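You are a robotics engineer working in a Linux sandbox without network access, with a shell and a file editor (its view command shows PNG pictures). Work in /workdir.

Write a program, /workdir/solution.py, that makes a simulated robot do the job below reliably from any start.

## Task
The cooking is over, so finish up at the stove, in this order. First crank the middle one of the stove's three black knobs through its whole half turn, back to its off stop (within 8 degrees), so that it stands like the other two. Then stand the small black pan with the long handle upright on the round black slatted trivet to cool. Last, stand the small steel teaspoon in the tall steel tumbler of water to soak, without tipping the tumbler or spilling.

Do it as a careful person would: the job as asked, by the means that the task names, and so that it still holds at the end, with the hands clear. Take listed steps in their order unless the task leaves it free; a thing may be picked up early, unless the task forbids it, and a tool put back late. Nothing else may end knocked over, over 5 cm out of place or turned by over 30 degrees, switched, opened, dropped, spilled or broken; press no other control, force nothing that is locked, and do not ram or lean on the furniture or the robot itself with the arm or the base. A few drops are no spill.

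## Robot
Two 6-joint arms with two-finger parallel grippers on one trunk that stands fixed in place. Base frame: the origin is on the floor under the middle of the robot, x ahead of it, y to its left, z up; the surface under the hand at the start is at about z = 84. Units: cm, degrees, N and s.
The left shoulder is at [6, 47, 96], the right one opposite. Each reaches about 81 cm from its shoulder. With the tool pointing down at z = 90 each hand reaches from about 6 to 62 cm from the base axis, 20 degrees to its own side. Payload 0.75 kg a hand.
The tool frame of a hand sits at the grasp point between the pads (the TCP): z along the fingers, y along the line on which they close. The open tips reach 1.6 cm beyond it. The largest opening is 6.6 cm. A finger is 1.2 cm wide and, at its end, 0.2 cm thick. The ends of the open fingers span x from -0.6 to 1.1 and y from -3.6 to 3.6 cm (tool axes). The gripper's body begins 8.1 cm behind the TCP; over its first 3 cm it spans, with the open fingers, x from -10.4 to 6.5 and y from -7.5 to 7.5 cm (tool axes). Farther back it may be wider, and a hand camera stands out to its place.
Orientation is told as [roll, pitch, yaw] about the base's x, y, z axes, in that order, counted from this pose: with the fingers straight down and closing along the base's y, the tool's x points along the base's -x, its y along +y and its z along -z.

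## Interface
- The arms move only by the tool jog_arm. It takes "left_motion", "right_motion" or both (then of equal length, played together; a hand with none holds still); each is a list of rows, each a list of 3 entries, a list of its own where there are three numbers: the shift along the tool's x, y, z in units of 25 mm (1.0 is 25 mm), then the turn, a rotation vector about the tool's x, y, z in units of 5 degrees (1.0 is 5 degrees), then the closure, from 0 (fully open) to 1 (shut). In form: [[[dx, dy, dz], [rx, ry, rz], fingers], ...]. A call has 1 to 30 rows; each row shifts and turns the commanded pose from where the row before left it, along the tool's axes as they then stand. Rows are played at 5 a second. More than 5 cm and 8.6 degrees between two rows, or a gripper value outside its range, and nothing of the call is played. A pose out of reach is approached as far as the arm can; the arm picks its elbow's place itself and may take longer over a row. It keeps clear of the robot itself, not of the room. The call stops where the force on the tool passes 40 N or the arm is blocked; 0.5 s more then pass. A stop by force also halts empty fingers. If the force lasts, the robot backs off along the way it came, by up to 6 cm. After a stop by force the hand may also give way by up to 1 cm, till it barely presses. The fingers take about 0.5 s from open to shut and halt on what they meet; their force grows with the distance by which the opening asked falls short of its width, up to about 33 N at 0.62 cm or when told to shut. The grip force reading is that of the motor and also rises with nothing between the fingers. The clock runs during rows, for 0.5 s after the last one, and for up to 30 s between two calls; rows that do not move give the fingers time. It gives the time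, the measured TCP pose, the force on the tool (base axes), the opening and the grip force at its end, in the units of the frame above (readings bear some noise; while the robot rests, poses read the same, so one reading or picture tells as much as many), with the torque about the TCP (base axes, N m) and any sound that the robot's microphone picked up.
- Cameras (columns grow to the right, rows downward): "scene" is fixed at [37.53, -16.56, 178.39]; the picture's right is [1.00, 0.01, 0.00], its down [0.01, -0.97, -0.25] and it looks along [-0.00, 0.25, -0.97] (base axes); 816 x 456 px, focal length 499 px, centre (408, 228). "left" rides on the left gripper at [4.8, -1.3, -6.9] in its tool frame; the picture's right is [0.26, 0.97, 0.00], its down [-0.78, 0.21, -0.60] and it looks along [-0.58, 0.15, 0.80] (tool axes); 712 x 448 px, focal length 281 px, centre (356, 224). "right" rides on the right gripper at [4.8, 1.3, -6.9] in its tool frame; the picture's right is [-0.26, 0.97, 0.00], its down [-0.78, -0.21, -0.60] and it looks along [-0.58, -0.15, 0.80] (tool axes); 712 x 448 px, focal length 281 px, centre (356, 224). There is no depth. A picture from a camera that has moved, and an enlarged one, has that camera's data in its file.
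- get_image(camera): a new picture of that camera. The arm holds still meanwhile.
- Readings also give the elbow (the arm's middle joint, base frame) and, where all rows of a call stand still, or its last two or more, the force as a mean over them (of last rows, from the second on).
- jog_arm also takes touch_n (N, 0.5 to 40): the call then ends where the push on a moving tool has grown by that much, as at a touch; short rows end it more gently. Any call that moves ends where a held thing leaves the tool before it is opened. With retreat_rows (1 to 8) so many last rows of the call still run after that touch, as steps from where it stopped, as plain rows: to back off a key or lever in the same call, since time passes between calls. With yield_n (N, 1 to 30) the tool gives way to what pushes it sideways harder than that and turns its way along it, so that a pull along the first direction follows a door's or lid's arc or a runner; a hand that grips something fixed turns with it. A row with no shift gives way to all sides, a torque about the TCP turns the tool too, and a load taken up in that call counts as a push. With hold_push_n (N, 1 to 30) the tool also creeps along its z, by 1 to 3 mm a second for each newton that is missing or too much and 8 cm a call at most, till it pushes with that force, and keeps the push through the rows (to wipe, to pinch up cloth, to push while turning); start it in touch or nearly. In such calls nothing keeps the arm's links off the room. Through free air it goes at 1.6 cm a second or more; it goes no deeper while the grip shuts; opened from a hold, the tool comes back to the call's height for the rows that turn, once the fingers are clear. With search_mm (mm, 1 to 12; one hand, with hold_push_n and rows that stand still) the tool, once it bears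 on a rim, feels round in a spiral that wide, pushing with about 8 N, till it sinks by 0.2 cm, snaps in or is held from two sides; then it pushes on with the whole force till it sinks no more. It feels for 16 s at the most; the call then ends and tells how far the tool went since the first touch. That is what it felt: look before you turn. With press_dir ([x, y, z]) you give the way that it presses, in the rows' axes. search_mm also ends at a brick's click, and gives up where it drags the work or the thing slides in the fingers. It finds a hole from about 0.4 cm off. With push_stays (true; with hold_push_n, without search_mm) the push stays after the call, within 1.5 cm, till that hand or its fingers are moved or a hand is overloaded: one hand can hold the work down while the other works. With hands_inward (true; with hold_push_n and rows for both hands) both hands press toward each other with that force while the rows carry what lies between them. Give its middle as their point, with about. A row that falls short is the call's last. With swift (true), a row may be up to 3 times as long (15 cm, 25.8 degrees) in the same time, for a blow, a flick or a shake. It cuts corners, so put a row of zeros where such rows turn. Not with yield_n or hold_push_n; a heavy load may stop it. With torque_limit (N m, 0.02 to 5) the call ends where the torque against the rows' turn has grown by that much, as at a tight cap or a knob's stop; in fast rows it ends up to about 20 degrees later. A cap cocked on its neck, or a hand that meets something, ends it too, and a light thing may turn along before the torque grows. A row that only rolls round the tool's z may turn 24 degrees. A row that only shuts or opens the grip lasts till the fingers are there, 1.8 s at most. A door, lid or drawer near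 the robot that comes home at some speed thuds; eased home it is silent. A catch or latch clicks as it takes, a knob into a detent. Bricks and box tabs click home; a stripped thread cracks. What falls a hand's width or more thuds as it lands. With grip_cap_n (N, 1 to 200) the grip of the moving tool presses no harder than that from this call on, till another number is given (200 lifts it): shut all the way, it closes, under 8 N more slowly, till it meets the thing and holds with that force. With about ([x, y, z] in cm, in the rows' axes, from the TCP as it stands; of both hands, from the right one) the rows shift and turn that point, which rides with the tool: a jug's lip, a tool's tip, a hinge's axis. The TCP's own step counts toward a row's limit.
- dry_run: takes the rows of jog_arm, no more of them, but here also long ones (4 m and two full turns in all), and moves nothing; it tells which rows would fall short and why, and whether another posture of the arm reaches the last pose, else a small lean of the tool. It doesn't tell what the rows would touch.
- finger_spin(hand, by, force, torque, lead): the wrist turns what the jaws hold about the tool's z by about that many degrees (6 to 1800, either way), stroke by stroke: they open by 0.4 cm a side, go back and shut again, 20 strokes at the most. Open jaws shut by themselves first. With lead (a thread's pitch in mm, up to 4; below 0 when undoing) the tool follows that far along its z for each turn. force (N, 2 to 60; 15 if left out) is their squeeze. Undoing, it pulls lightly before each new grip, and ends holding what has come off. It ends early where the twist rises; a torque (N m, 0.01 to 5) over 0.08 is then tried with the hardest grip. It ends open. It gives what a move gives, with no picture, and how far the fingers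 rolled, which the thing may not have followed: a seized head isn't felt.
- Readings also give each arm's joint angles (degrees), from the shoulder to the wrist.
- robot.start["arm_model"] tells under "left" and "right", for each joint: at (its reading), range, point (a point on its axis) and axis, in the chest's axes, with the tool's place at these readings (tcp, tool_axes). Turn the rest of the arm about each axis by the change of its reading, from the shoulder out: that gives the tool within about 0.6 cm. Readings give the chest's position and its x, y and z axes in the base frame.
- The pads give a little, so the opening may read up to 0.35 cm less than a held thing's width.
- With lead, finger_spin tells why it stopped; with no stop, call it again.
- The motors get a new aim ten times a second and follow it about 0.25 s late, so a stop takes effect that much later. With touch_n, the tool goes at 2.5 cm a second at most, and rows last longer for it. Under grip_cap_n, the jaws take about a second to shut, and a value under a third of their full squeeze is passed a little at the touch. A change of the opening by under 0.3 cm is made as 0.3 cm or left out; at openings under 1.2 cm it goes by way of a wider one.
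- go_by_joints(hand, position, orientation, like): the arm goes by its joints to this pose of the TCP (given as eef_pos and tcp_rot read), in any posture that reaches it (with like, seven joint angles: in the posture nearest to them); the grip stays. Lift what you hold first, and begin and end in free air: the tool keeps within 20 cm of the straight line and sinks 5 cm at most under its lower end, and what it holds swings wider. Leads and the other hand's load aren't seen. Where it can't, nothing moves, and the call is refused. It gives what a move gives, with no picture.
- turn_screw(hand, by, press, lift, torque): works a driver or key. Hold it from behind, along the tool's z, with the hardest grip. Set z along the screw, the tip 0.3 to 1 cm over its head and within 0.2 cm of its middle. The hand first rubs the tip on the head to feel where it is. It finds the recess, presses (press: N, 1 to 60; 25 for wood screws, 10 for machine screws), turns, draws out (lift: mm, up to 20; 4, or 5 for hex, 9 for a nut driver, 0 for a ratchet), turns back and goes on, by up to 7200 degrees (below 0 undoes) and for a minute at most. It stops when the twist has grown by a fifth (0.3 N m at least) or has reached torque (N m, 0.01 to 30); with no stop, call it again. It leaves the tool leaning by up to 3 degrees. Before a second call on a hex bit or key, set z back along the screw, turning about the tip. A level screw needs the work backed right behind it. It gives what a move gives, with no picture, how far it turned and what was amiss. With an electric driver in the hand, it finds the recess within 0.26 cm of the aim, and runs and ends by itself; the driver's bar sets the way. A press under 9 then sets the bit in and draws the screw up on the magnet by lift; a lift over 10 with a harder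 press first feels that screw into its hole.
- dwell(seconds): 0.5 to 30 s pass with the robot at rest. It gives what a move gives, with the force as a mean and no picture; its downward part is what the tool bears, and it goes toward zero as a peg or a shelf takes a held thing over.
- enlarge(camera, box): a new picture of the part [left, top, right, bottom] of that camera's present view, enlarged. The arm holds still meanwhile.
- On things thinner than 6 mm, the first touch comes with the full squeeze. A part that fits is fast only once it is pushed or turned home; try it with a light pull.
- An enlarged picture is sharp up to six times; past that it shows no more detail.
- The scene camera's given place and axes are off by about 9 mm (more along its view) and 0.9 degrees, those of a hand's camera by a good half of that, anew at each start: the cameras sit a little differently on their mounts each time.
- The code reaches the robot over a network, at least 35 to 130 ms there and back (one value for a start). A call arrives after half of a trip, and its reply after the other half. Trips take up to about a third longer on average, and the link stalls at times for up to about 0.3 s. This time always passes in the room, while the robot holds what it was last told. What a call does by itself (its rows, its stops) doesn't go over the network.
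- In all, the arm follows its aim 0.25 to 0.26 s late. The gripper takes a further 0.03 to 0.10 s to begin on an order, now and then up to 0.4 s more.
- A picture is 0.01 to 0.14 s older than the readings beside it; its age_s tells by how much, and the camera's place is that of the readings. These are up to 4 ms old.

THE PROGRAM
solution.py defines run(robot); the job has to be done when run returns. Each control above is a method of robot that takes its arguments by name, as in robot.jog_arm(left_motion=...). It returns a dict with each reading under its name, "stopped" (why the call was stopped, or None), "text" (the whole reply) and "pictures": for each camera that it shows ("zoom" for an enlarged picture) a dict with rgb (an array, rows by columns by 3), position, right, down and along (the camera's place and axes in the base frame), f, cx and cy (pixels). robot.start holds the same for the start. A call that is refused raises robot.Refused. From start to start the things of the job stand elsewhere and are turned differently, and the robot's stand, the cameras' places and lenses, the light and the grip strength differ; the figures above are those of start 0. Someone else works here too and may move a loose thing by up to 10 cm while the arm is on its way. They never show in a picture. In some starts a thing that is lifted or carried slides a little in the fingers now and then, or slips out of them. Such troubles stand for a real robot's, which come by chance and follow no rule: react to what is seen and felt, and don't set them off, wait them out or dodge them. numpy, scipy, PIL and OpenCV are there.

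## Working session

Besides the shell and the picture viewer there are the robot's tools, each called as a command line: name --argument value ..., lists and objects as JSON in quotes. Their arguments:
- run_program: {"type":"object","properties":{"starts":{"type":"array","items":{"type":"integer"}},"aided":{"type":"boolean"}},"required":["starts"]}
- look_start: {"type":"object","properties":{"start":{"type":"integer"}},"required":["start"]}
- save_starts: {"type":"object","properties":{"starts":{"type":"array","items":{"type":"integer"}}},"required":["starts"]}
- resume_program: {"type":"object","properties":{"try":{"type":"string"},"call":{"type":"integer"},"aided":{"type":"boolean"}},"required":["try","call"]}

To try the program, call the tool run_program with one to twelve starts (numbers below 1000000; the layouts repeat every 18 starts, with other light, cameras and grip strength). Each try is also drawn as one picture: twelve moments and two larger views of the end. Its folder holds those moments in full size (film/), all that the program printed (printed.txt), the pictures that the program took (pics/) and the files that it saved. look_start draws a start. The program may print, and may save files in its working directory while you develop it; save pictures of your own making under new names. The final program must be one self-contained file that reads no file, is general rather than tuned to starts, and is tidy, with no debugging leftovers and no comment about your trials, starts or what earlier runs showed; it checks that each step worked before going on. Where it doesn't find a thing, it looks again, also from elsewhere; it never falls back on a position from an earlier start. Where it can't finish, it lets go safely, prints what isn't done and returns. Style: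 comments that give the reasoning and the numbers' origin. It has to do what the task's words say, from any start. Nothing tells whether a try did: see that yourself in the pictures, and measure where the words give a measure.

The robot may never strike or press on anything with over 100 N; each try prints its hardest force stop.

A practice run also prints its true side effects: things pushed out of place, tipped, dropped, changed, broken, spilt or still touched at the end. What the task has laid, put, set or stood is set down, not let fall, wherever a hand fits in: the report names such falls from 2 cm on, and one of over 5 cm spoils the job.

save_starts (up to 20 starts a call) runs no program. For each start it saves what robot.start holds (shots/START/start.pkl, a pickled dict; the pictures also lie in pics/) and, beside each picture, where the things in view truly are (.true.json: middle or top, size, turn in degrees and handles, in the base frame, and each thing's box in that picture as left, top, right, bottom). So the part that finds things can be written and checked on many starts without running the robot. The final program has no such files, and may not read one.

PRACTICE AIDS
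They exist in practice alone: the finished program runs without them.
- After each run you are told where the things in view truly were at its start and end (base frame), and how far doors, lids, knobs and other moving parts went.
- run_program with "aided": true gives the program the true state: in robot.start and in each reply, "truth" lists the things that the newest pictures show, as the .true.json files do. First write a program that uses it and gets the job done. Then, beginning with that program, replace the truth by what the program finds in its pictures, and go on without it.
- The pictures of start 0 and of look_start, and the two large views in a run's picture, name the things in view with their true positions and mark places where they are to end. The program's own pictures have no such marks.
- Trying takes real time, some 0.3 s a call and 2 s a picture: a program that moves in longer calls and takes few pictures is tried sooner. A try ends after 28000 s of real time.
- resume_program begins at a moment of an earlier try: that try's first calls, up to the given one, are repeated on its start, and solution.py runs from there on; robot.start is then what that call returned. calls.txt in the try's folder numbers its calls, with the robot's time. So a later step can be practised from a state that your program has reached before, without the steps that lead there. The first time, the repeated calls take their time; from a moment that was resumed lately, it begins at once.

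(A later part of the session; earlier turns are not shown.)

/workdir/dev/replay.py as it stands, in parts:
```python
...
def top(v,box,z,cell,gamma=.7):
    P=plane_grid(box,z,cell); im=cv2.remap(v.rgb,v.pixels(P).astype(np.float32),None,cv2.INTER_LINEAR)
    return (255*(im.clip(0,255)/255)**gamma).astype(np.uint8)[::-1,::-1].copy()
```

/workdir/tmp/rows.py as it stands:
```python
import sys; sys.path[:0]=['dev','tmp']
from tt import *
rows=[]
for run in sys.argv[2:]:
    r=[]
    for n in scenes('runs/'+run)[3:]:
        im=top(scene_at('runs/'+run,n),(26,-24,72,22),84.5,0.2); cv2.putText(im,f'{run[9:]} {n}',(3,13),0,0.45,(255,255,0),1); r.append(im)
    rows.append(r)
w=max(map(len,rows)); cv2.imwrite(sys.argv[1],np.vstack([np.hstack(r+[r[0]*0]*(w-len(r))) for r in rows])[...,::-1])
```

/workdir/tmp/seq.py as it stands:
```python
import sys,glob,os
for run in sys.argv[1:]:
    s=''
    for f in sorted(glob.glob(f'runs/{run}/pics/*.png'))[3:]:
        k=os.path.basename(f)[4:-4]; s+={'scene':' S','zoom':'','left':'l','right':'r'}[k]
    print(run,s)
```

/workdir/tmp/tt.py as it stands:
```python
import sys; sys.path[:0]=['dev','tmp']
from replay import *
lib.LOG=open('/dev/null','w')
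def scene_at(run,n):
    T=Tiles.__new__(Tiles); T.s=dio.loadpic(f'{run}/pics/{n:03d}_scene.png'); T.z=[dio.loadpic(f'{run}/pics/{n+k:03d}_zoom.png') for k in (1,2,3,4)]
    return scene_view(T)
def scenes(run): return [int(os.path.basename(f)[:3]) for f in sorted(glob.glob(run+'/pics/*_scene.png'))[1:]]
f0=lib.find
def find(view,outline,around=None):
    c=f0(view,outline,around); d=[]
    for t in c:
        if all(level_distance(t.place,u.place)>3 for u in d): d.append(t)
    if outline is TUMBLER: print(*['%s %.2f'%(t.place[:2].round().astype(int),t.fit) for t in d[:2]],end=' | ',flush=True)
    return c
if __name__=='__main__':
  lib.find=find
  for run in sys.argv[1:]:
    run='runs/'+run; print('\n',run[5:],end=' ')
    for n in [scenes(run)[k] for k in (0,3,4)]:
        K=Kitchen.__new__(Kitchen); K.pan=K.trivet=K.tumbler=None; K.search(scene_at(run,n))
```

run_program --starts '[325,326,327,328,329,330,331,332,333,334,335,338]' --aided false

```text
start 325: the program ran to its end; ended at 304 s after 175 calls; force stops 0; side effects: none; picture: runs/038_start325/film.png
truly, at the start (base frame, cm): middle gas knob middle [72.7, 17.4, 88.9], turned to 180.0 degrees (shut 0.0, open 180.0); small black tempering pan middle [42.0, 3.2, 87.3], turned -90.0 degrees; trivet top [38.0, 33.0, 85.8], turned -90.0 degrees; teaspoon middle [55.0, 0.0, 84.7], turned -90.0 degrees; trivet middle [38.0, 33.0, 84.9], turned -90.0 degrees; steel tumbler middle [44.0, -12.0, 89.2], turned -90.0 degrees; top drawer middle [48.8, 38.5, 72.3], slid to 0.0 (shut 0.0, open 47.5); left gas knob middle [72.7, 28.3, 88.9], turned to -0.0 degrees (shut 0.0, open 180.0); pot tongs handle middle [66.0, 45.9, 85.3], turned to -6.0 degrees (shut -6.0, open 35.0);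 steel pot tongs middle [63.6, 47.2, 85.6], turned 151.0 degrees; lighter plunger middle [60.1, 1.4, 85.0], slid to -0.0 (shut 0.0, open 1.4); kitchen scale middle [40.0, -37.0, 84.9], turned -86.0 degrees; right gas knob middle [72.7, 6.2, 88.9], turned to -0.0 degrees (shut 0.0, open 180.0); steel gas lighter middle [68.0, -0.5, 84.9], turned 166.0 degrees; kitchen scale tare button middle [31.8, -43.1, 85.9], slid to -0.0 (shut 0.0, open 0.2); wooden spoon middle [83.3, 37.2, 102.8], turned -116.0 degrees
truly, at the end (base frame, cm): middle gas knob middle [72.7, 17.4, 88.9], turned to 0.0 degrees (shut 0.0, open 180.0); small black tempering pan middle [41.8, 32.9, 89.1], turned 1.0 degrees; trivet top [38.0, 33.0, 85.8], turned -90.0 degrees; teaspoon middle [45.9, -11.7, 91.0], turned -177.0 degrees; tumbler top [44.0, -12.0, 84.4], turned -90.0 degrees; trivet middle [38.0, 33.0, 84.9], turned -90.0 degrees; kitchen scale tare button middle [31.8, -43.1, 85.9], slid to -0.0 (shut 0.0, open 0.2); steel tumbler middle [44.0, -12.0, 89.2], turned -90.0 degrees; kitchen scale middle [40.0, -37.0, 84.9], turned -86.0 degrees
truly, parts that move: middle gas knob turns from 0 (shut) to 180 (open) degrees: 180 at the start, -0 to 180 on the way, 0 at the end; top drawer slides from 0 (shut) to 475 (open) mm: 0 at the start, 0 to 0 on the way, 0 at the end; left gas knob turns from 0 (shut) to 180 (open) degrees: -0 at the start, -0 to -0 on the way, -0 at the end; pot tongs handle turns from -6 (shut) to 35 (open) degrees: -6 at the start, -6 to -6 on the way, -6 at the end; lighter plunger slides from 0 (shut) to 14 (open) mm: -0 at the start, -0 to -0 on the way, -0 at the end; right gas knob turns from 0 (shut) to 180 (open) degrees: -0 at the start, -0 to -0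 on the way, -0 at the end; kitchen scale tare button slides from 0 (shut) to 2 (open) mm: -0 at the start, -0 to -0 on the way, -0 at the end; second drawer slides from 0 (shut) to 475 (open) mm: 0 at the start, 0 to 0 on the way, 0 at the end
All done.

start 326: the program ran to its end; ended at 320 s after 189 calls; force stops 0; side effects: none; picture: runs/038_start326/film.png
truly, at the start (base frame, cm): middle gas knob middle [72.7, 17.4, 88.9], turned to 180.0 degrees (shut 0.0, open 180.0); small black tempering pan middle [42.0, 3.2, 87.3], turned -90.0 degrees; trivet top [38.0, 33.0, 85.8], turned -90.0 degrees; teaspoon middle [55.0, 0.0, 84.7], turned -90.0 degrees; trivet middle [38.0, 33.0, 84.9], turned -90.0 degrees; steel tumbler middle [44.0, -12.0, 89.2], turned -90.0 degrees; kitchen scale middle [40.0, -37.0, 84.9], turned -86.0 degrees; lighter plunger middle [60.1, 1.4, 85.0], slid to -0.0 (shut 0.0, open 1.4); kitchen scale tare button middle [31.8, -43.1, 85.9], slid to -0.0 (shut 0.0, open 0.2); left gas knob middle [72.7, 28.3, 88.9], turned to -0.0 degrees (shut 0.0, open 180.0); pot tongs handle middle [66.0, 45.9, 85.3], turned to -6.0 degrees (shut -6.0, open 35.0); steel pot tongs middle [63.6, 47.2, 85.6], turned 151.0 degrees
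truly, at the end (base frame, cm): middle gas knob middle [72.7, 17.4, 88.9], turned to -0.0 degrees (shut 0.0, open 180.0); small black tempering pan middle [42.7, 34.9, 89.1], turned 10.0 degrees; trivet top [38.0, 33.0, 85.8], turned -90.0 degrees; teaspoon middle [45.8, -11.7, 91.0], turned 173.0 degrees; tumbler top [44.0, -12.0, 84.4], turned -90.0 degrees; trivet middle [38.0, 33.0, 84.9], turned -90.0 degrees; steel tumbler middle [44.0, -12.0, 89.2], turned -90.0 degrees; kitchen scale tare button middle [31.8, -43.1, 85.9], slid to -0.0 (shut 0.0, open 0.2); kitchen scale middle [40.0, -37.0, 84.9], turned -86.0 degrees
truly, parts that move: middle gas knob turns from 0 (shut) to 180 (open) degrees: 180 at the start, -0 to 180 on the way, -0 at the end; lighter plunger slides from 0 (shut) to 14 (open) mm: -0 at the start, -0 to -0 on the way, -0 at the end; kitchen scale tare button slides from 0 (shut) to 2 (open) mm: -0 at the start, -0 to -0 on the way, -0 at the end; left gas knob turns from 0 (shut) to 180 (open) degrees: -0 at the start, -0 to -0 on the way, -0 at the end; pot tongs handle turns from -6 (shut) to 35 (open) degrees: -6 at the start, -6 to -6 on the way, -6 at the end; right gas knob turns from 0 (shut) to 180 (open) degrees: -0 at the start, -0 to -0 on the way, -0 at the end
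All done.

start 327: the program ran to its end; ended at 282 s after 174 calls; force stops 0; side effects: none; picture: runs/038_start327/film.png
truly, at the start (base frame, cm): middle gas knob middle [72.7, 12.4, 88.9], turned to 180.0 degrees (shut 0.0, open 180.0); small black tempering pan middle [42.0, -1.7, 87.3], turned -90.0 degrees; trivet top [38.0, 28.0, 85.8], turned -90.0 degrees; teaspoon middle [55.0, -5.0, 84.7], turned -90.0 degrees; tumbler top [44.0, -17.0, 84.4], turned -90.0 degrees; steel tumbler middle [44.0, -17.0, 89.2], turned -90.0 degrees; trivet middle [38.0, 28.0, 84.9], turned -90.0 degrees; lighter plunger middle [60.1, -3.6, 85.0], slid to -0.0 (shut 0.0, open 1.4); steel gas lighter middle [68.0, -5.5, 84.9], turned 166.0 degrees; kitchen scale middle [40.0, -42.0, 84.9], turned -86.0 degrees; right gas knob middle [72.7, 1.2, 88.9], turned to -0.0 degrees (shut 0.0, open 180.0); tall steel besan tin lid middle [65.0, -40.0, 96.5], turned -90.0 degrees
truly, at the end (base frame, cm): middle gas knob middle [72.7, 12.4, 88.9], turned to -0.0 degrees (shut 0.0, open 180.0); small black tempering pan middle [41.9, 28.1, 89.1], turned 0.0 degrees; trivet top [38.0, 28.0, 85.8], turned -90.0 degrees; teaspoon middle [45.8, -17.1, 91.0], turned 174.0 degrees; tumbler top [44.0, -17.0, 84.4], turned -90.0 degrees; trivet middle [38.0, 28.0, 84.9], turned -90.0 degrees; steel tumbler middle [44.0, -17.0, 89.2], turned -90.0 degrees; kitchen scale tare button middle [31.8, -48.1, 85.9], slid to -0.0 (shut 0.0, open 0.2); kitchen scale middle [40.0, -42.0, 84.9], turned -86.0 degrees
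truly, parts that move: middle gas knob turns from 0 (shut) to 180 (open) degrees: 180 at the start, -0 to 180 on the way, -0 at the end; lighter plunger slides from 0 (shut) to 14 (open) mm: -0 at the start, -0 to -0 on the way, -0 at the end; right gas knob turns from 0 (shut) to 180 (open) degrees: -0 at the start, -0 to -0 on the way, -0 at the end; left gas knob turns from 0 (shut) to 180 (open) degrees: -0 at the start, -0 to -0 on the way, -0 at the end; pot tongs handle turns from -6 (shut) to 35 (open) degrees: -6 at the start, -6 to -6 on the way, -6 at the end; kitchen scale tare button slides from 0 (shut) to 2 (open) mm: -0 at the start, -0 to -0 on the way, -0 at the end
All done.

start 328: the program ran to its end; ended at 296 s after 175 calls; force stops 0; side effects: none; picture: runs/038_start328/film.png
truly, at the start (base frame, cm): middle gas knob middle [72.7, 12.4, 88.9], turned to 180.0 degrees (shut 0.0, open 180.0); small black tempering pan middle [42.0, -1.8, 87.3], turned -90.0 degrees; trivet top [38.0, 28.0, 85.8], turned -90.0 degrees; teaspoon middle [55.0, -5.0, 84.7], turned -90.0 degrees; tumbler top [44.0, -17.0, 84.4], turned -90.0 degrees; trivet middle [38.0, 28.0, 84.9], turned -90.0 degrees; steel tumbler middle [44.0, -17.0, 89.2], turned -90.0 degrees; pot tongs handle middle [66.0, 40.9, 85.3], turned to -6.0 degrees (shut -6.0, open 35.0); left gas knob middle [72.7, 23.3, 88.9], turned to -0.0 degrees (shut 0.0, open 180.0); steel pot tongs middle [63.6, 42.2, 85.6], turned 151.0 degrees; lighter plunger middle [60.1, -3.6, 85.0], slid to -0.0 (shut 0.0, open 1.4); right gas knob middle [72.7, 1.2, 88.9], turned to -0.0 degrees (shut 0.0, open 180.0); kitchen scale middle [40.0, -42.0, 84.9], turned -86.0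 degrees; steel gas lighter middle [68.0, -5.5, 84.9], turned 166.0 degrees; wooden spoon middle [83.3, 32.2, 102.8], turned -116.0 degrees
truly, at the end (base frame, cm): middle gas knob middle [72.7, 12.4, 88.9], turned to -0.0 degrees (shut 0.0, open 180.0); small black tempering pan middle [42.0, 27.5, 89.1], turned 0.0 degrees; trivet top [38.0, 28.0, 85.8], turned -90.0 degrees; teaspoon middle [45.6, -16.7, 90.9], turned 174.0 degrees; tumbler top [44.0, -17.0, 84.4], turned -90.0 degrees; trivet middle [38.0, 28.0, 84.9], turned -90.0 degrees; steel tumbler middle [44.0, -17.0, 89.2], turned -90.0 degrees; kitchen scale tare button middle [31.8, -48.1, 85.9], slid to -0.0 (shut 0.0, open 0.2); kitchen scale middle [40.0, -42.0, 84.9], turned -86.0 degrees
truly, parts that move: middle gas knob turns from 0 (shut) to 180 (open) degrees: 180 at the start, -0 to 180 on the way, -0 at the end; pot tongs handle turns from -6 (shut) to 35 (open) degrees: -6 at the start, -6 to -6 on the way, -6 at the end; left gas knob turns from 0 (shut) to 180 (open) degrees: -0 at the start, -0 to -0 on the way, -0 at the end; lighter plunger slides from 0 (shut) to 14 (open) mm: -0 at the start, -0 to -0 on the way, -0 at the end; right gas knob turns from 0 (shut) to 180 (open) degrees: -0 at the start, -0 to -0 on the way, -0 at the end; kitchen scale tare button slides from 0 (shut) to 2 (open) mm: -0 at the start, -0 to -0 on the way, -0 at the end; left cupboard door turns from 0 (shut) to 108 (open) degrees: 0 at the start, 0 to 0 on the way, 0 at the end
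All done.

start 329: the program ran to its end; ended at 296 s after 176 calls; force stops 0; side effects: none; picture: runs/038_start329/film.png
truly, at the start (base frame, cm): middle gas knob middle [72.7, 12.4, 88.9], turned to 180.0 degrees (shut 0.0, open 180.0); small black tempering pan middle [42.0, -1.7, 87.3], turned -90.0 degrees; trivet top [38.0, 28.0, 85.8], turned -90.0 degrees; teaspoon middle [55.0, -5.0, 84.7], turned -90.0 degrees; tumbler top [44.0, -17.0, 84.4], turned -90.0 degrees; trivet middle [38.0, 28.0, 84.9], turned -90.0 degrees; steel tumbler middle [44.0, -17.0, 89.2], turned -90.0 degrees; lighter plunger middle [60.1, -3.6, 85.0], slid to -0.0 (shut 0.0, open 1.4); kitchen scale middle [40.0, -42.0, 84.9], turned -86.0 degrees; left gas knob middle [72.7, 23.3, 88.9], turned to -0.0 degrees (shut 0.0, open 180.0); steel gas lighter middle [68.0, -5.5, 84.9], turned 166.0 degrees; right gas knob middle [72.7, 1.2, 88.9], turned to -0.0 degrees (shut 0.0, open 180.0)
truly, at the end (base frame, cm): middle gas knob middle [72.7, 12.4, 88.9], turned to -0.0 degrees (shut 0.0, open 180.0); small black tempering pan middle [42.0, 27.8, 89.1], turned -1.0 degrees; trivet top [38.0, 28.0, 85.8], turned -90.0 degrees; teaspoon middle [45.9, -16.8, 91.0], turned 162.0 degrees; tumbler top [44.0, -17.0, 84.4], turned -90.0 degrees; trivet middle [38.0, 28.0, 84.9], turned -90.0 degrees; steel tumbler middle [44.0, -17.0, 89.2], turned -90.0 degrees; kitchen scale tare button middle [31.8, -48.1, 85.9], slid to -0.0 (shut 0.0, open 0.2); kitchen scale middle [40.0, -42.0, 84.9], turned -86.0 degrees
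truly, parts that move: middle gas knob turns from 0 (shut) to 180 (open) degrees: 180 at the start, -0 to 180 on the way, -0 at the end; lighter plunger slides from 0 (shut) to 14 (open) mm: -0 at the start, -0 to -0 on the way, -0 at the end; left gas knob turns from 0 (shut) to 180 (open) degrees: -0 at the start, -0 to -0 on the way, -0 at the end; right gas knob turns from 0 (shut) to 180 (open) degrees: -0 at the start, -0 to -0 on the way, -0 at the end; kitchen scale tare button slides from 0 (shut) to 2 (open) mm: -0 at the start, -0 to -0 on the way, -0 at the end; pot tongs handle turns from -6 (shut) to 35 (open) degrees: -6 at the start, -6 to -6 on the way, -6 at the end
All done.

start 330: the program ran to its end; ended at 303 s after 178 calls; force stops 0; side effects: none; picture: runs/038_start330/film.png
truly, at the start (base frame, cm): middle gas knob middle [72.7, 12.4, 88.9], turned to 180.0 degrees (shut 0.0, open 180.0); small black tempering pan middle [42.0, -1.8, 87.3], turned -90.0 degrees; trivet top [38.0, 28.0, 85.8], turned -90.0 degrees; teaspoon middle [55.0, -5.0, 84.7], turned -90.0 degrees; tumbler top [44.0, -17.0, 84.4], turned -90.0 degrees; steel tumbler middle [44.0, -17.0, 89.2], turned -90.0 degrees; trivet middle [38.0, 28.0, 84.9], turned -90.0 degrees; lighter plunger middle [60.1, -3.6, 85.0], slid to -0.0 (shut 0.0, open 1.4); steel gas lighter middle [68.0, -5.5, 84.9], turned 166.0 degrees; kitchen scale middle [40.0, -42.0, 84.9], turned -86.0 degrees; right gas knob middle [72.7, 1.2, 88.9], turned to -0.0 degrees (shut 0.0, open 180.0); tall steel besan tin lid middle [65.0, -40.0, 96.5], turned -90.0 degrees
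truly, at the end (base frame, cm): middle gas knob middle [72.7, 12.4, 88.9], turned to 0.0 degrees (shut 0.0, open 180.0); small black tempering pan middle [42.0, 27.4, 89.1], turned -2.0 degrees; trivet top [38.0, 28.0, 85.8], turned -90.0 degrees; teaspoon middle [45.9, -16.7, 91.0], turned 172.0 degrees; tumbler top [44.0, -16.9, 84.4], turned -90.0 degrees; trivet middle [38.0, 28.0, 84.9], turned -90.0 degrees; steel tumbler middle [44.0, -16.9, 89.2], turned -90.0 degrees; kitchen scale tare button middle [31.8, -48.1, 85.9], slid to -0.0 (shut 0.0, open 0.2); kitchen scale middle [40.0, -42.0, 84.9], turned -86.0 degrees
truly, parts that move: middle gas knob turns from 0 (shut) to 180 (open) degrees: 180 at the start, -0 to 180 on the way, 0 at the end; lighter plunger slides from 0 (shut) to 14 (open) mm: -0 at the start, -0 to -0 on the way, -0 at the end; right gas knob turns from 0 (shut) to 180 (open) degrees: -0 at the start, -0 to -0 on the way, -0 at the end; left gas knob turns from 0 (shut) to 180 (open) degrees: -0 at the start, -0 to -0 on the way, -0 at the end; pot tongs handle turns from -6 (shut) to 35 (open) degrees: -6 at the start, -6 to -6 on the way, -6 at the end; kitchen scale tare button slides from 0 (shut) to 2 (open) mm: -0 at the start, -0 to -0 on the way, -0 at the end
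All done.

start 331: the program ran to its end; ended at 304 s after 175 calls; force stops 0; side effects: none; picture: runs/038_start331/film.png
truly, at the start (base frame, cm): middle gas knob middle [72.7, 12.4, 88.9], turned to 180.0 degrees (shut 0.0, open 180.0); small black tempering pan middle [42.0, -1.7, 87.3], turned -90.0 degrees; trivet top [38.0, 28.0, 85.8], turned -90.0 degrees; teaspoon middle [55.0, -5.0, 84.7], turned -90.0 degrees; steel tumbler middle [44.0, -17.0, 89.2], turned -90.0 degrees; trivet middle [38.0, 28.0, 84.9], turned -90.0 degrees; lighter plunger middle [60.1, -3.6, 85.0], slid to -0.0 (shut 0.0, open 1.4); kitchen scale middle [40.0, -42.0, 84.9], turned -86.0 degrees; steel gas lighter middle [68.0, -5.5, 84.9], turned 166.0 degrees; kitchen scale tare button middle [31.8, -48.1, 85.9], slid to -0.0 (shut 0.0, open 0.2); tall steel besan tin lid middle [65.0, -40.0, 96.5], turned -90.0 degrees; right gas knob middle [72.7, 1.2, 88.9], turned to -0.0 degrees (shut 0.0, open 180.0); tall steel besan tin middle [65.0, -40.0, 90.5], turned -90.0 degrees
truly, at the end (base frame, cm): middle gas knob middle [72.7, 12.4, 88.9], turned to -0.0 degrees (shut 0.0, open 180.0); small black tempering pan middle [42.1, 28.4, 89.1], turned -1.0 degrees; trivet top [38.0, 28.0, 85.8], turned -90.0 degrees; teaspoon middle [45.9, -17.4, 91.1], turned 177.0 degrees; tumbler top [44.0, -17.0, 84.4], turned -90.0 degrees; trivet middle [38.0, 28.0, 84.9], turned -90.0 degrees; steel tumbler middle [44.0, -17.0, 89.2], turned -90.0 degrees; kitchen scale tare button middle [31.8, -48.1, 85.9], slid to -0.0 (shut 0.0, open 0.2); kitchen scale middle [40.0, -42.0, 84.9], turned -86.0 degrees
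truly, parts that move: middle gas knob turns from 0 (shut) to 180 (open) degrees: 180 at the start, -0 to 180 on the way, -0 at the end; lighter plunger slides from 0 (shut) to 14 (open) mm: -0 at the start, -0 to -0 on the way, -0 at the end; kitchen scale tare button slides from 0 (shut) to 2 (open) mm: -0 at the start, -0 to -0 on the way, -0 at the end; right gas knob turns from 0 (shut) to 180 (open) degrees: -0 at the start, -0 to -0 on the way, -0 at the end; left gas knob turns from 0 (shut) to 180 (open) degrees: -0 at the start, -0 to -0 on the way, -0 at the end; pot tongs handle turns from -6 (shut) to 35 (open) degrees: -6 at the start, -6 to -6 on the way, -6 at the end
All done.

start 332: the program ran to its end; ended at 292 s after 174 calls; force stops 0; side effects: none; picture: runs/038_start332/film.png
truly, at the start (base frame, cm): middle gas knob middle [72.7, 12.4, 88.9], turned to 180.0 degrees (shut 0.0, open 180.0); small black tempering pan middle [42.0, -1.8, 87.3], turned -90.0 degrees; trivet top [38.0, 28.0, 85.8], turned -90.0 degrees; teaspoon middle [55.0, -5.0, 84.7], turned -90.0 degrees; tumbler top [44.0, -17.0, 84.4], turned -90.0 degrees; trivet middle [38.0, 28.0, 84.9], turned -90.0 degrees; steel tumbler middle [44.0, -17.0, 89.2], turned -90.0 degrees; lighter plunger middle [60.1, -3.6, 85.0], slid to -0.0 (shut 0.0, open 1.4); steel gas lighter middle [68.0, -5.5, 84.9], turned 166.0 degrees; left gas knob middle [72.7, 23.3, 88.9], turned to -0.0 degrees (shut 0.0, open 180.0); kitchen scale middle [40.0, -42.0, 84.9], turned -86.0 degrees; right gas knob middle [72.7, 1.2, 88.9], turned to -0.0 degrees (shut 0.0, open 180.0)
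truly, at the end (base frame, cm): middle gas knob middle [72.7, 12.4, 88.9], turned to -0.0 degrees (shut 0.0, open 180.0); small black tempering pan middle [41.8, 27.3, 89.1], turned -1.0 degrees; trivet top [38.0, 28.0, 85.8], turned -90.0 degrees; teaspoon middle [46.0, -17.4, 91.1], turned 178.0 degrees; tumbler top [44.0, -17.0, 84.4], turned -90.0 degrees; trivet middle [38.0, 28.0, 84.9], turned -90.0 degrees; steel tumbler middle [44.0, -17.0, 89.2], turned -90.0 degrees; kitchen scale tare button middle [31.8, -48.1, 85.9], slid to -0.0 (shut 0.0, open 0.2); kitchen scale middle [40.0, -42.0, 84.9], turned -86.0 degrees
truly, parts that move: middle gas knob turns from 0 (shut) to 180 (open) degrees: 180 at the start, -0 to 180 on the way, -0 at the end; lighter plunger slides from 0 (shut) to 14 (open) mm: -0 at the start, -0 to -0 on the way, -0 at the end; left gas knob turns from 0 (shut) to 180 (open) degrees: -0 at the start, -0 to -0 on the way, -0 at the end; right gas knob turns from 0 (shut) to 180 (open) degrees: -0 at the start, -0 to -0 on the way, -0 at the end; kitchen scale tare button slides from 0 (shut) to 2 (open) mm: -0 at the start, -0 to -0 on the way, -0 at the end; pot tongs handle turns from -6 (shut) to 35 (open) degrees: -6 at the start, -6 to -6 on the way, -6 at the end
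All done.

start 333: the program ran to its end; ended at 336 s after 196 calls; force stops 0; side effects: none; picture: runs/038_start333/film.png
truly, at the start (base frame, cm): middle gas knob middle [72.7, 12.4, 88.9], turned to 180.0 degrees (shut 0.0, open 180.0); small black tempering pan middle [42.0, -1.8, 87.3], turned -90.0 degrees; trivet top [38.0, 28.0, 85.8], turned -90.0 degrees; teaspoon middle [55.0, -5.0, 84.7], turned -90.0 degrees; steel tumbler middle [44.0, -17.0, 89.2], turned -90.0 degrees; trivet middle [38.0, 28.0, 84.9], turned -90.0 degrees; lighter plunger middle [60.1, -3.6, 85.0], slid to -0.0 (shut 0.0, open 1.4); kitchen scale middle [40.0, -42.0, 84.9], turned -86.0 degrees; steel gas lighter middle [68.0, -5.5, 84.9], turned 166.0 degrees; left gas knob middle [72.7, 23.3, 88.9], turned to -0.0 degrees (shut 0.0, open 180.0); kitchen scale tare button middle [31.8, -48.1, 85.9], slid to -0.0 (shut 0.0, open 0.2); pot tongs handle middle [66.0, 40.9, 85.3], turned to -6.0 degrees (shut -6.0, open 35.0); steel pot tongs middle [63.6, 42.2, 85.6], turned 151.0 degrees; right gas knob middle [72.7, 1.2, 88.9], turned to -0.0 degrees (shut 0.0, open 180.0); tall steel besan tin lid middle [65.0, -40.0, 96.5], turned -90.0 degrees; tall steel besan tin middle [65.0, -40.0, 90.5], turned -90.0 degrees
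truly, at the end (base frame, cm): middle gas knob middle [72.7, 12.4, 88.9], turned to -0.0 degrees (shut 0.0, open 180.0); small black tempering pan middle [41.9, 28.2, 89.1], turned 0.0 degrees; trivet top [38.0, 28.0, 85.8], turned -90.0 degrees; teaspoon middle [45.9, -16.8, 91.0], turned -177.0 degrees; tumbler top [44.0, -17.0, 84.4], turned -90.0 degrees; trivet middle [38.0, 28.0, 84.9], turned -90.0 degrees; steel tumbler middle [44.0, -17.0, 89.2], turned -90.0 degrees; kitchen scale tare button middle [31.8, -48.1, 85.9], slid to -0.0 (shut 0.0, open 0.2); kitchen scale middle [40.0, -42.0, 84.9], turned -86.0 degrees
truly, parts that move: middle gas knob turns from 0 (shut) to 180 (open) degrees: 180 at the start, -0 to 180 on the way, -0 at the end; lighter plunger slides from 0 (shut) to 14 (open) mm: -0 at the start, -0 to -0 on the way, -0 at the end; left gas knob turns from 0 (shut) to 180 (open) degrees: -0 at the start, -0 to -0 on the way, -0 at the end; kitchen scale tare button slides from 0 (shut) to 2 (open) mm: -0 at the start, -0 to -0 on the way, -0 at the end; pot tongs handle turns from -6 (shut) to 35 (open) degrees: -6 at the start, -6 to -6 on the way, -6 at the end; right gas knob turns from 0 (shut) to 180 (open) degrees: -0 at the start, -0 to -0 on the way, -0 at the end
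All done.

start 334: the program ran to its end; ended at 289 s after 174 calls; force stops 0; side effects: none; picture: runs/038_start334/film.png
truly, at the start (base frame, cm): middle gas knob middle [72.7, 12.4, 88.9], turned to 180.0 degrees (shut 0.0, open 180.0); small black tempering pan middle [42.0, -1.7, 87.3], turned -90.0 degrees; trivet top [38.0, 28.0, 85.8], turned -90.0 degrees; teaspoon middle [55.0, -5.0, 84.7], turned -90.0 degrees; steel tumbler middle [44.0, -17.0, 89.2], turned -90.0 degrees; trivet middle [38.0, 28.0, 84.9], turned -90.0 degrees; lighter plunger middle [60.1, -3.6, 85.0], slid to -0.0 (shut 0.0, open 1.4); kitchen scale middle [40.0, -42.0, 84.9], turned -86.0 degrees; kitchen scale tare button middle [31.8, -48.1, 85.9], slid to -0.0 (shut 0.0, open 0.2); left gas knob middle [72.7, 23.3, 88.9], turned to -0.0 degrees (shut 0.0, open 180.0); steel gas lighter middle [68.0, -5.5, 84.9], turned 166.0 degrees; pot tongs handle middle [66.0, 40.9, 85.3], turned to -6.0 degrees (shut -6.0, open 35.0); steel pot tongs middle [63.6, 42.2, 85.6], turned 151.0 degrees; tall steel besan tin lid middle [65.0, -40.0, 96.5], turned -90.0 degrees; right gas knob middle [72.7, 1.2, 88.9], turned to -0.0 degrees (shut 0.0, open 180.0); tall steel besan tin middle [65.0, -40.0, 90.5], turned -90.0 degrees
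truly, at the end (base frame, cm): middle gas knob middle [72.7, 12.4, 88.9], turned to -0.0 degrees (shut 0.0, open 180.0); small black tempering pan middle [41.9, 27.4, 89.1], turned 0.0 degrees; trivet top [38.0, 28.0, 85.8], turned -90.0 degrees; teaspoon middle [46.0, -16.9, 91.1], turned -177.0 degrees; tumbler top [44.0, -17.0, 84.4], turned -90.0 degrees; trivet middle [38.0, 28.0, 84.9], turned -90.0 degrees; steel tumbler middle [44.0, -17.0, 89.2], turned -90.0 degrees; kitchen scale tare button middle [31.8, -48.1, 85.9], slid to -0.0 (shut 0.0, open 0.2); kitchen scale middle [40.0, -42.0, 84.9], turned -86.0 degrees
truly, parts that move: middle gas knob turns from 0 (shut) to 180 (open) degrees: 180 at the start, -0 to 180 on the way, -0 at the end; lighter plunger slides from 0 (shut) to 14 (open) mm: -0 at the start, -0 to -0 on the way, -0 at the end; kitchen scale tare button slides from 0 (shut) to 2 (open) mm: -0 at the start, -0 to -0 on the way, -0 at the end; left gas knob turns from 0 (shut) to 180 (open) degrees: -0 at the start, -0 to -0 on the way, -0 at the end; pot tongs handle turns from -6 (shut) to 35 (open) degrees: -6 at the start, -6 to -6 on the way, -6 at the end; right gas knob turns from 0 (shut) to 180 (open) degrees: -0 at the start, -0 to -0 on the way, -0 at the end
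All done.

start 335: the program ran to its end; ended at 390 s after 219 calls; force stops 0; side effects: none; picture: runs/038_start335/film.png
truly, at the start (base frame, cm): middle gas knob middle [72.7, 12.4, 88.9], turned to 180.0 degrees (shut 0.0, open 180.0); small black tempering pan middle [42.0, -1.7, 87.3], turned -90.0 degrees; trivet top [38.0, 28.0, 85.8], turned -90.0 degrees; teaspoon middle [55.0, -5.0, 84.7], turned -90.0 degrees; steel tumbler middle [44.0, -17.0, 89.2], turned -90.0 degrees; trivet middle [38.0, 28.0, 84.9], turned -90.0 degrees; lighter plunger middle [60.1, -3.6, 85.0], slid to -0.0 (shut 0.0, open 1.4); steel gas lighter middle [68.0, -5.5, 84.9], turned 166.0 degrees; kitchen scale middle [40.0, -42.0, 84.9], turned -86.0 degrees; left gas knob middle [72.7, 23.3, 88.9], turned to -0.0 degrees (shut 0.0, open 180.0); pot tongs handle middle [66.0, 40.9, 85.3], turned to -6.0 degrees (shut -6.0, open 35.0); steel pot tongs middle [63.6, 42.2, 85.6], turned 151.0 degrees; right gas knob middle [72.7, 1.2, 88.9], turned to -0.0 degrees (shut 0.0, open 180.0); kitchen scale tare button middle [31.8, -48.1, 85.9], slid to -0.0 (shut 0.0, open 0.2); tall steel besan tin lid middle [65.0, -40.0, 96.5], turned -90.0 degrees
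truly, at the end (base frame, cm): middle gas knob middle [72.7, 12.4, 88.9], turned to 1.1 degrees (shut 0.0, open 180.0); small black tempering pan middle [42.2, 27.8, 89.1], turned 0.0 degrees; trivet top [38.0, 28.0, 85.8], turned -90.0 degrees; teaspoon middle [45.7, -16.4, 91.0], turned 173.0 degrees; tumbler top [44.0, -17.0, 84.4], turned -90.0 degrees; trivet middle [38.0, 28.0, 84.9], turned -90.0 degrees; steel tumbler middle [44.0, -17.0, 89.2], turned -90.0 degrees; kitchen scale tare button middle [31.8, -48.1, 85.9], slid to -0.0 (shut 0.0, open 0.2); kitchen scale middle [40.0, -42.0, 84.9], turned -86.0 degrees
truly, parts that move: middle gas knob turns from 0 (shut) to 180 (open) degrees: 180 at the start, 1.1 to 180 on the way, 1.1 at the end; lighter plunger slides from 0 (shut) to 14 (open) mm: -0 at the start, -0 to -0 on the way, -0 at the end; left gas knob turns from 0 (shut) to 180 (open) degrees: -0 at the start, -0 to -0 on the way, -0 at the end; pot tongs handle turns from -6 (shut) to 35 (open) degrees: -6 at the start, -6 to -6 on the way, -6 at the end; right gas knob turns from 0 (shut) to 180 (open) degrees: -0 at the start, -0 to -0 on the way, -0 at the end; kitchen scale tare button slides from 0 (shut) to 2 (open) mm: -0 at the start, -0 to -0 on the way, -0 at the end
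All done.

start 338: the program ran to its end; ended at 308 s after 183 calls; force stops 0; side effects: none; picture: runs/038_start338/film.png
truly, at the start (base frame, cm): middle gas knob middle [77.7, 17.4, 88.9], turned to 180.0 degrees (shut 0.0, open 180.0); small black tempering pan middle [47.0, 3.3, 87.3], turned -90.0 degrees; trivet top [43.0, 33.0, 85.8], turned -90.0 degrees; teaspoon middle [60.0, 0.0, 84.7], turned -90.0 degrees; tumbler top [49.0, -12.0, 84.4], turned -90.0 degrees; steel tumbler middle [49.0, -12.0, 89.2], turned -90.0 degrees; trivet middle [43.0, 33.0, 84.9], turned -90.0 degrees; kitchen scale middle [45.0, -37.0, 84.9], turned -86.0 degrees; kitchen scale tare button middle [36.8, -43.1, 85.9], slid to -0.0 (shut 0.0, open 0.2)
truly, at the end (base frame, cm): middle gas knob middle [77.7, 17.4, 88.9], turned to -0.0 degrees (shut 0.0, open 180.0); small black tempering pan middle [47.0, 33.1, 89.1], turned 1.0 degrees; trivet top [43.0, 33.0, 85.8], turned -90.0 degrees; teaspoon middle [50.8, -11.8, 91.0], turned -172.0 degrees; tumbler top [49.0, -12.0, 84.4], turned -90.0 degrees; trivet middle [43.0, 33.0, 84.9], turned -90.0 degrees; steel tumbler middle [49.0, -12.0, 89.2], turned -90.0 degrees; kitchen scale tare button middle [36.8, -43.1, 85.9], slid to -0.0 (shut 0.0, open 0.2); kitchen scale middle [45.0, -37.0, 84.9], turned -86.0 degrees
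truly, parts that move: middle gas knob turns from 0 (shut) to 180 (open) degrees: 180 at the start, -0 to 180 on the way, -0 at the end; kitchen scale tare button slides from 0 (shut) to 2 (open) mm: -0 at the start, -0 to -0 on the way, -0 at the end; lighter plunger slides from 0 (shut) to 14 (open) mm: -0 at the start, -0 to -0 on the way, -0 at the end; left gas knob turns from 0 (shut) to 180 (open) degrees: -0 at the start, -0 to -0 on the way, -0 at the end; right gas knob turns from 0 (shut) to 180 (open) degrees: -0 at the start, -0 to -0 on the way, -0 at the end; top drawer slides from 0 (shut) to 475 (open) mm: 0 at the start, 0 to 0 on the way, 0 at the end; pot tongs handle turns from -6 (shut) to 35 (open) degrees: -6 at the start, -6 to -6 on the way, -6 at the end
All done.
```

```bash
cd /workdir; python3 tmp/seq.py $(cd runs; ls -d 038_start*); cat > tmp/endv.py <<'E'
import sys; sys.path[:0]=['dev','tmp']
from tt import *
T=[]
for run in sorted(glob.glob('runs/038_start*')):
    ns=scenes(run); L=sorted(glob.glob(run+'/pics/*_left.png'))
    a=cv2.resize(top(scene_at(run,ns[-1]),(26,-26,64,46),86,0.2),(300,158))[...,::-1]
    k=[f for f in L if int(os.path.basename(f)[:3])<ns[1]][-1]
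    b=cv2.resize(cv2.imread(k)[:230,50:650][::-1,::-1],(300,115),interpolation=cv2.INTER_AREA); b=(255*(b/255)**0.7).astype(np.uint8)
    c=cv2.resize(cv2.imread(L[-1])[:330,150:600][::-1,::-1],(300,220),interpolation=cv2.INTER_AREA); c=(255*(c/255)**0.7).astype(np.uint8)
    t=np.ascontiguousarray(np.vstack([b,a,c])); cv2.putText(t,run[-3:],(3,14),0,0.5,(0,255,255),1); T.append(t)
cv2.imwrite('tmp/endv.png',np.vstack([np.hstack(T[:6]),np.hstack(T[6:])]))
E
python3 tmp/endv.py; python3 tmp/rows.py tmp/rows.png 038_start326 038_start330 038_start333 038_start335
```

```text
038_start325  Sllllll Sllllllll S Slllll Srrrrlrll S
038_start326  Sllllll Slllllllll S Slll Slll Srrrrlrll S
038_start327  Sllllll Sllllllll S Slllll Srrrrlrll S
038_start328  Sllllll Sllllllll S Slllll Srrrrlrll S
038_start329  Sllllll Sllllllll S Slllll Srrrrlrll S
038_start330  Sllllll Sllllllll S Slllll Srrrrlrlrll S
038_start331  Sllllll Sllllllll S Slllll Srrrrlrll S
038_start332  Sllllll Sllllllll S Slllll Srrrrlrll S
038_start333  Sllllll Sllllllll S Slll Slllll Srrrrlrll S
038_start334  Sllllll Sllllllll S Slllll Srrrrlrll S
038_start335  Sllllll Sllllllll S Slllll Srrrrlrlrlrlrl Srrrlrll S
038_start338  Sllrrlllll Sllllllll S Slllll Srrrlrll S
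```

View /workdir/tmp/endv.png

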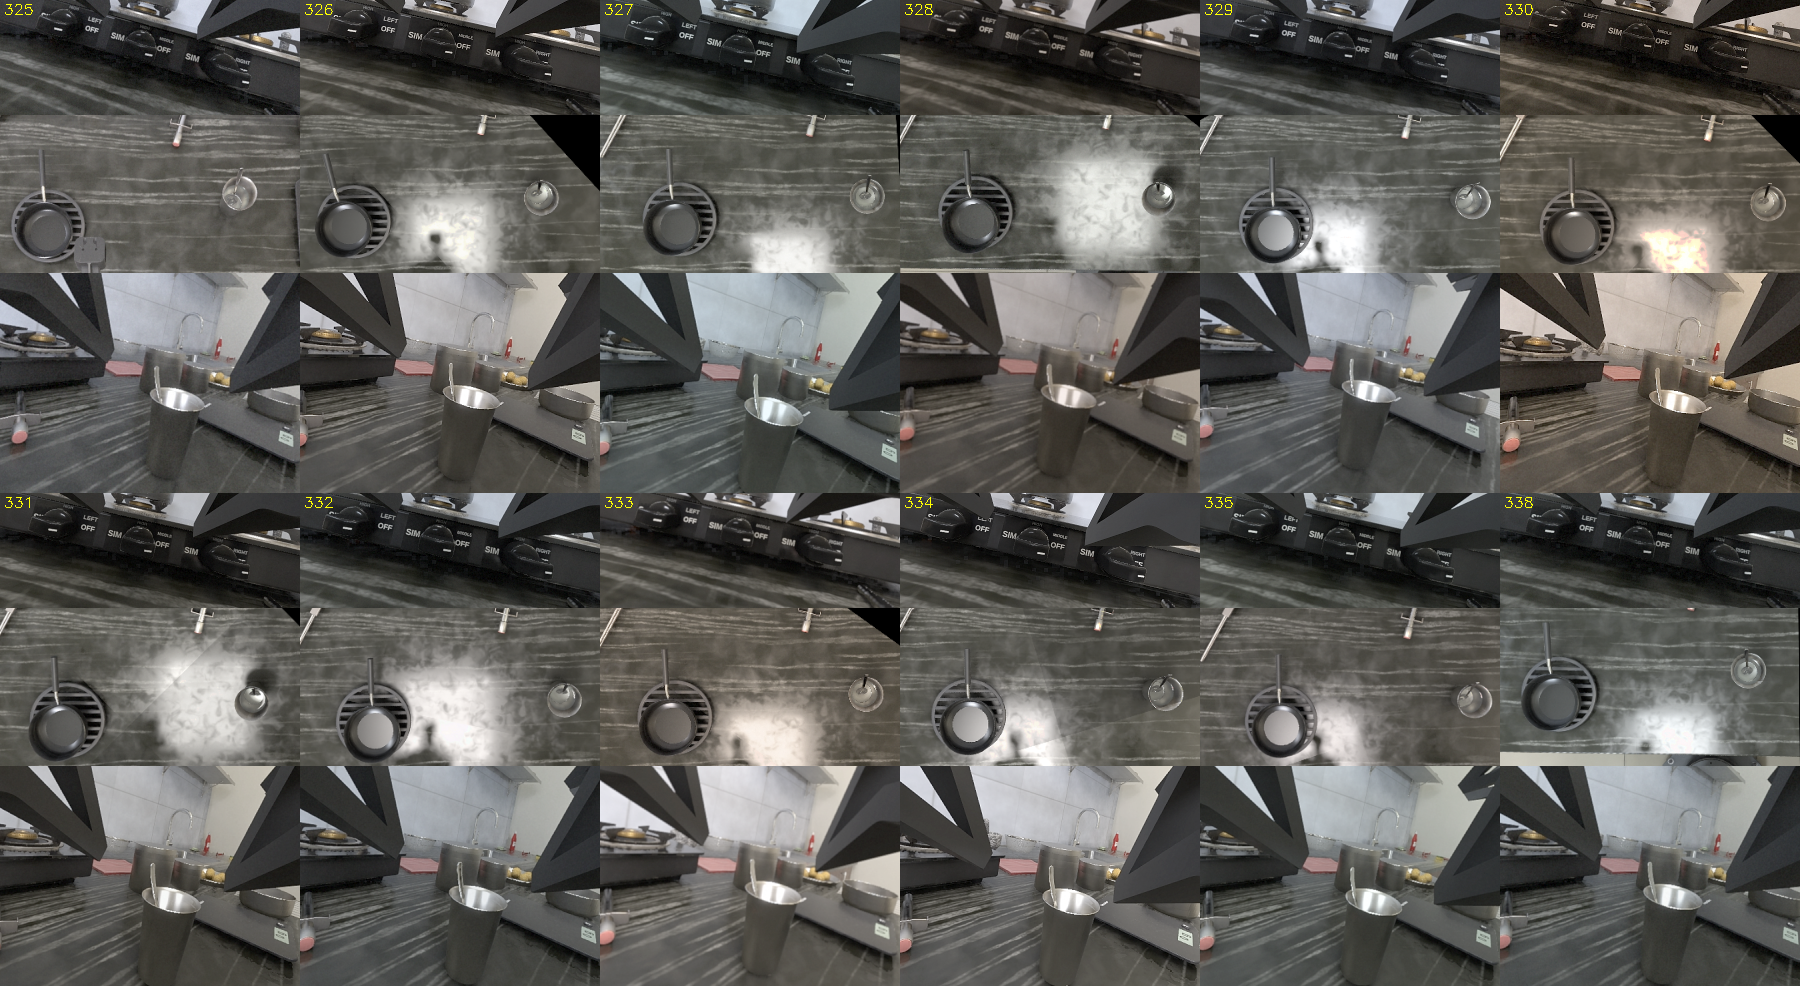

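View /workdir/tmp/rows.png

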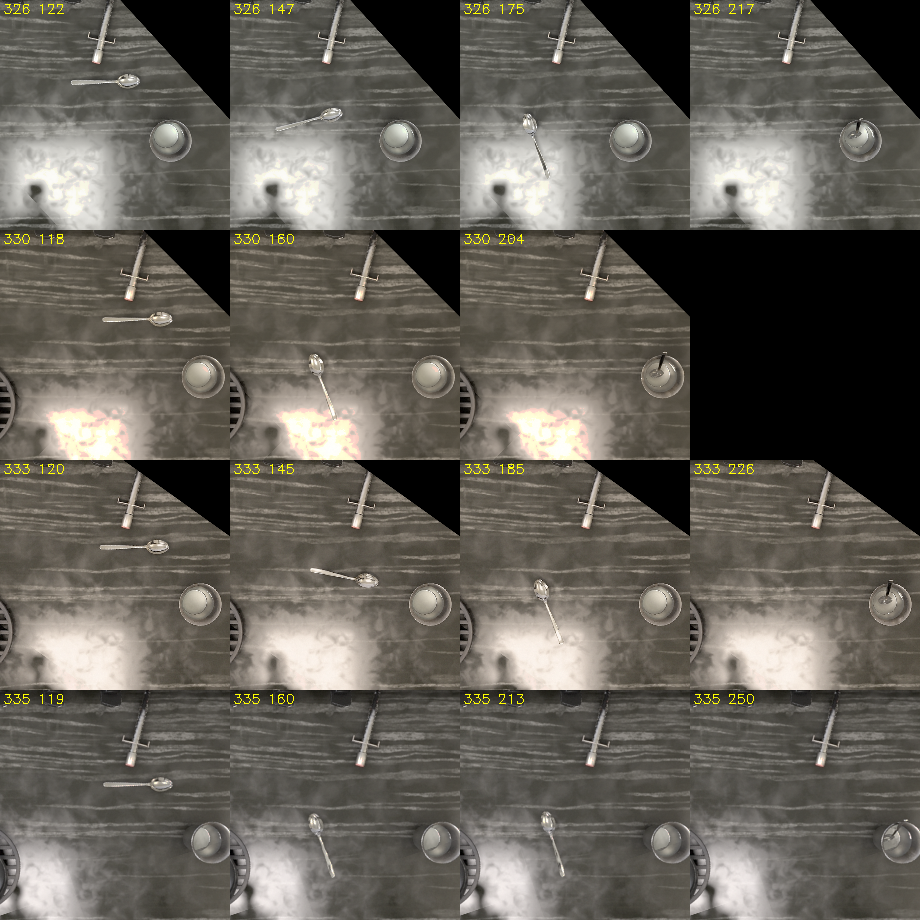

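```bash
cd /workdir && cmp solution.py tmp/final_v4.py && echo "identical to tested version" && python3 -c "import ast;ast.parse(open('solution.py').read());print('parses')" && wc -l solution.py && echo "--- file access / truth / trial remarks:" && grep -nE "open\(|pickle|truth|imwrite|imread|np\.(load|save)|[Ss]tart [0-9]+|trial|earlier run" solution.py; echo "--- imports:"; grep -nE "^(import|from) " solution.py
```

```text
identical to tested version
parses
1528 solution.py
--- file access / truth / trial remarks:
--- imports:
9:import copy
10:import itertools
12:import cv2
13:import numpy as np
14:from scipy.ndimage import map_coordinates
15:from scipy.optimize import least_squares
16:from scipy.spatial.transform import Rotation
```

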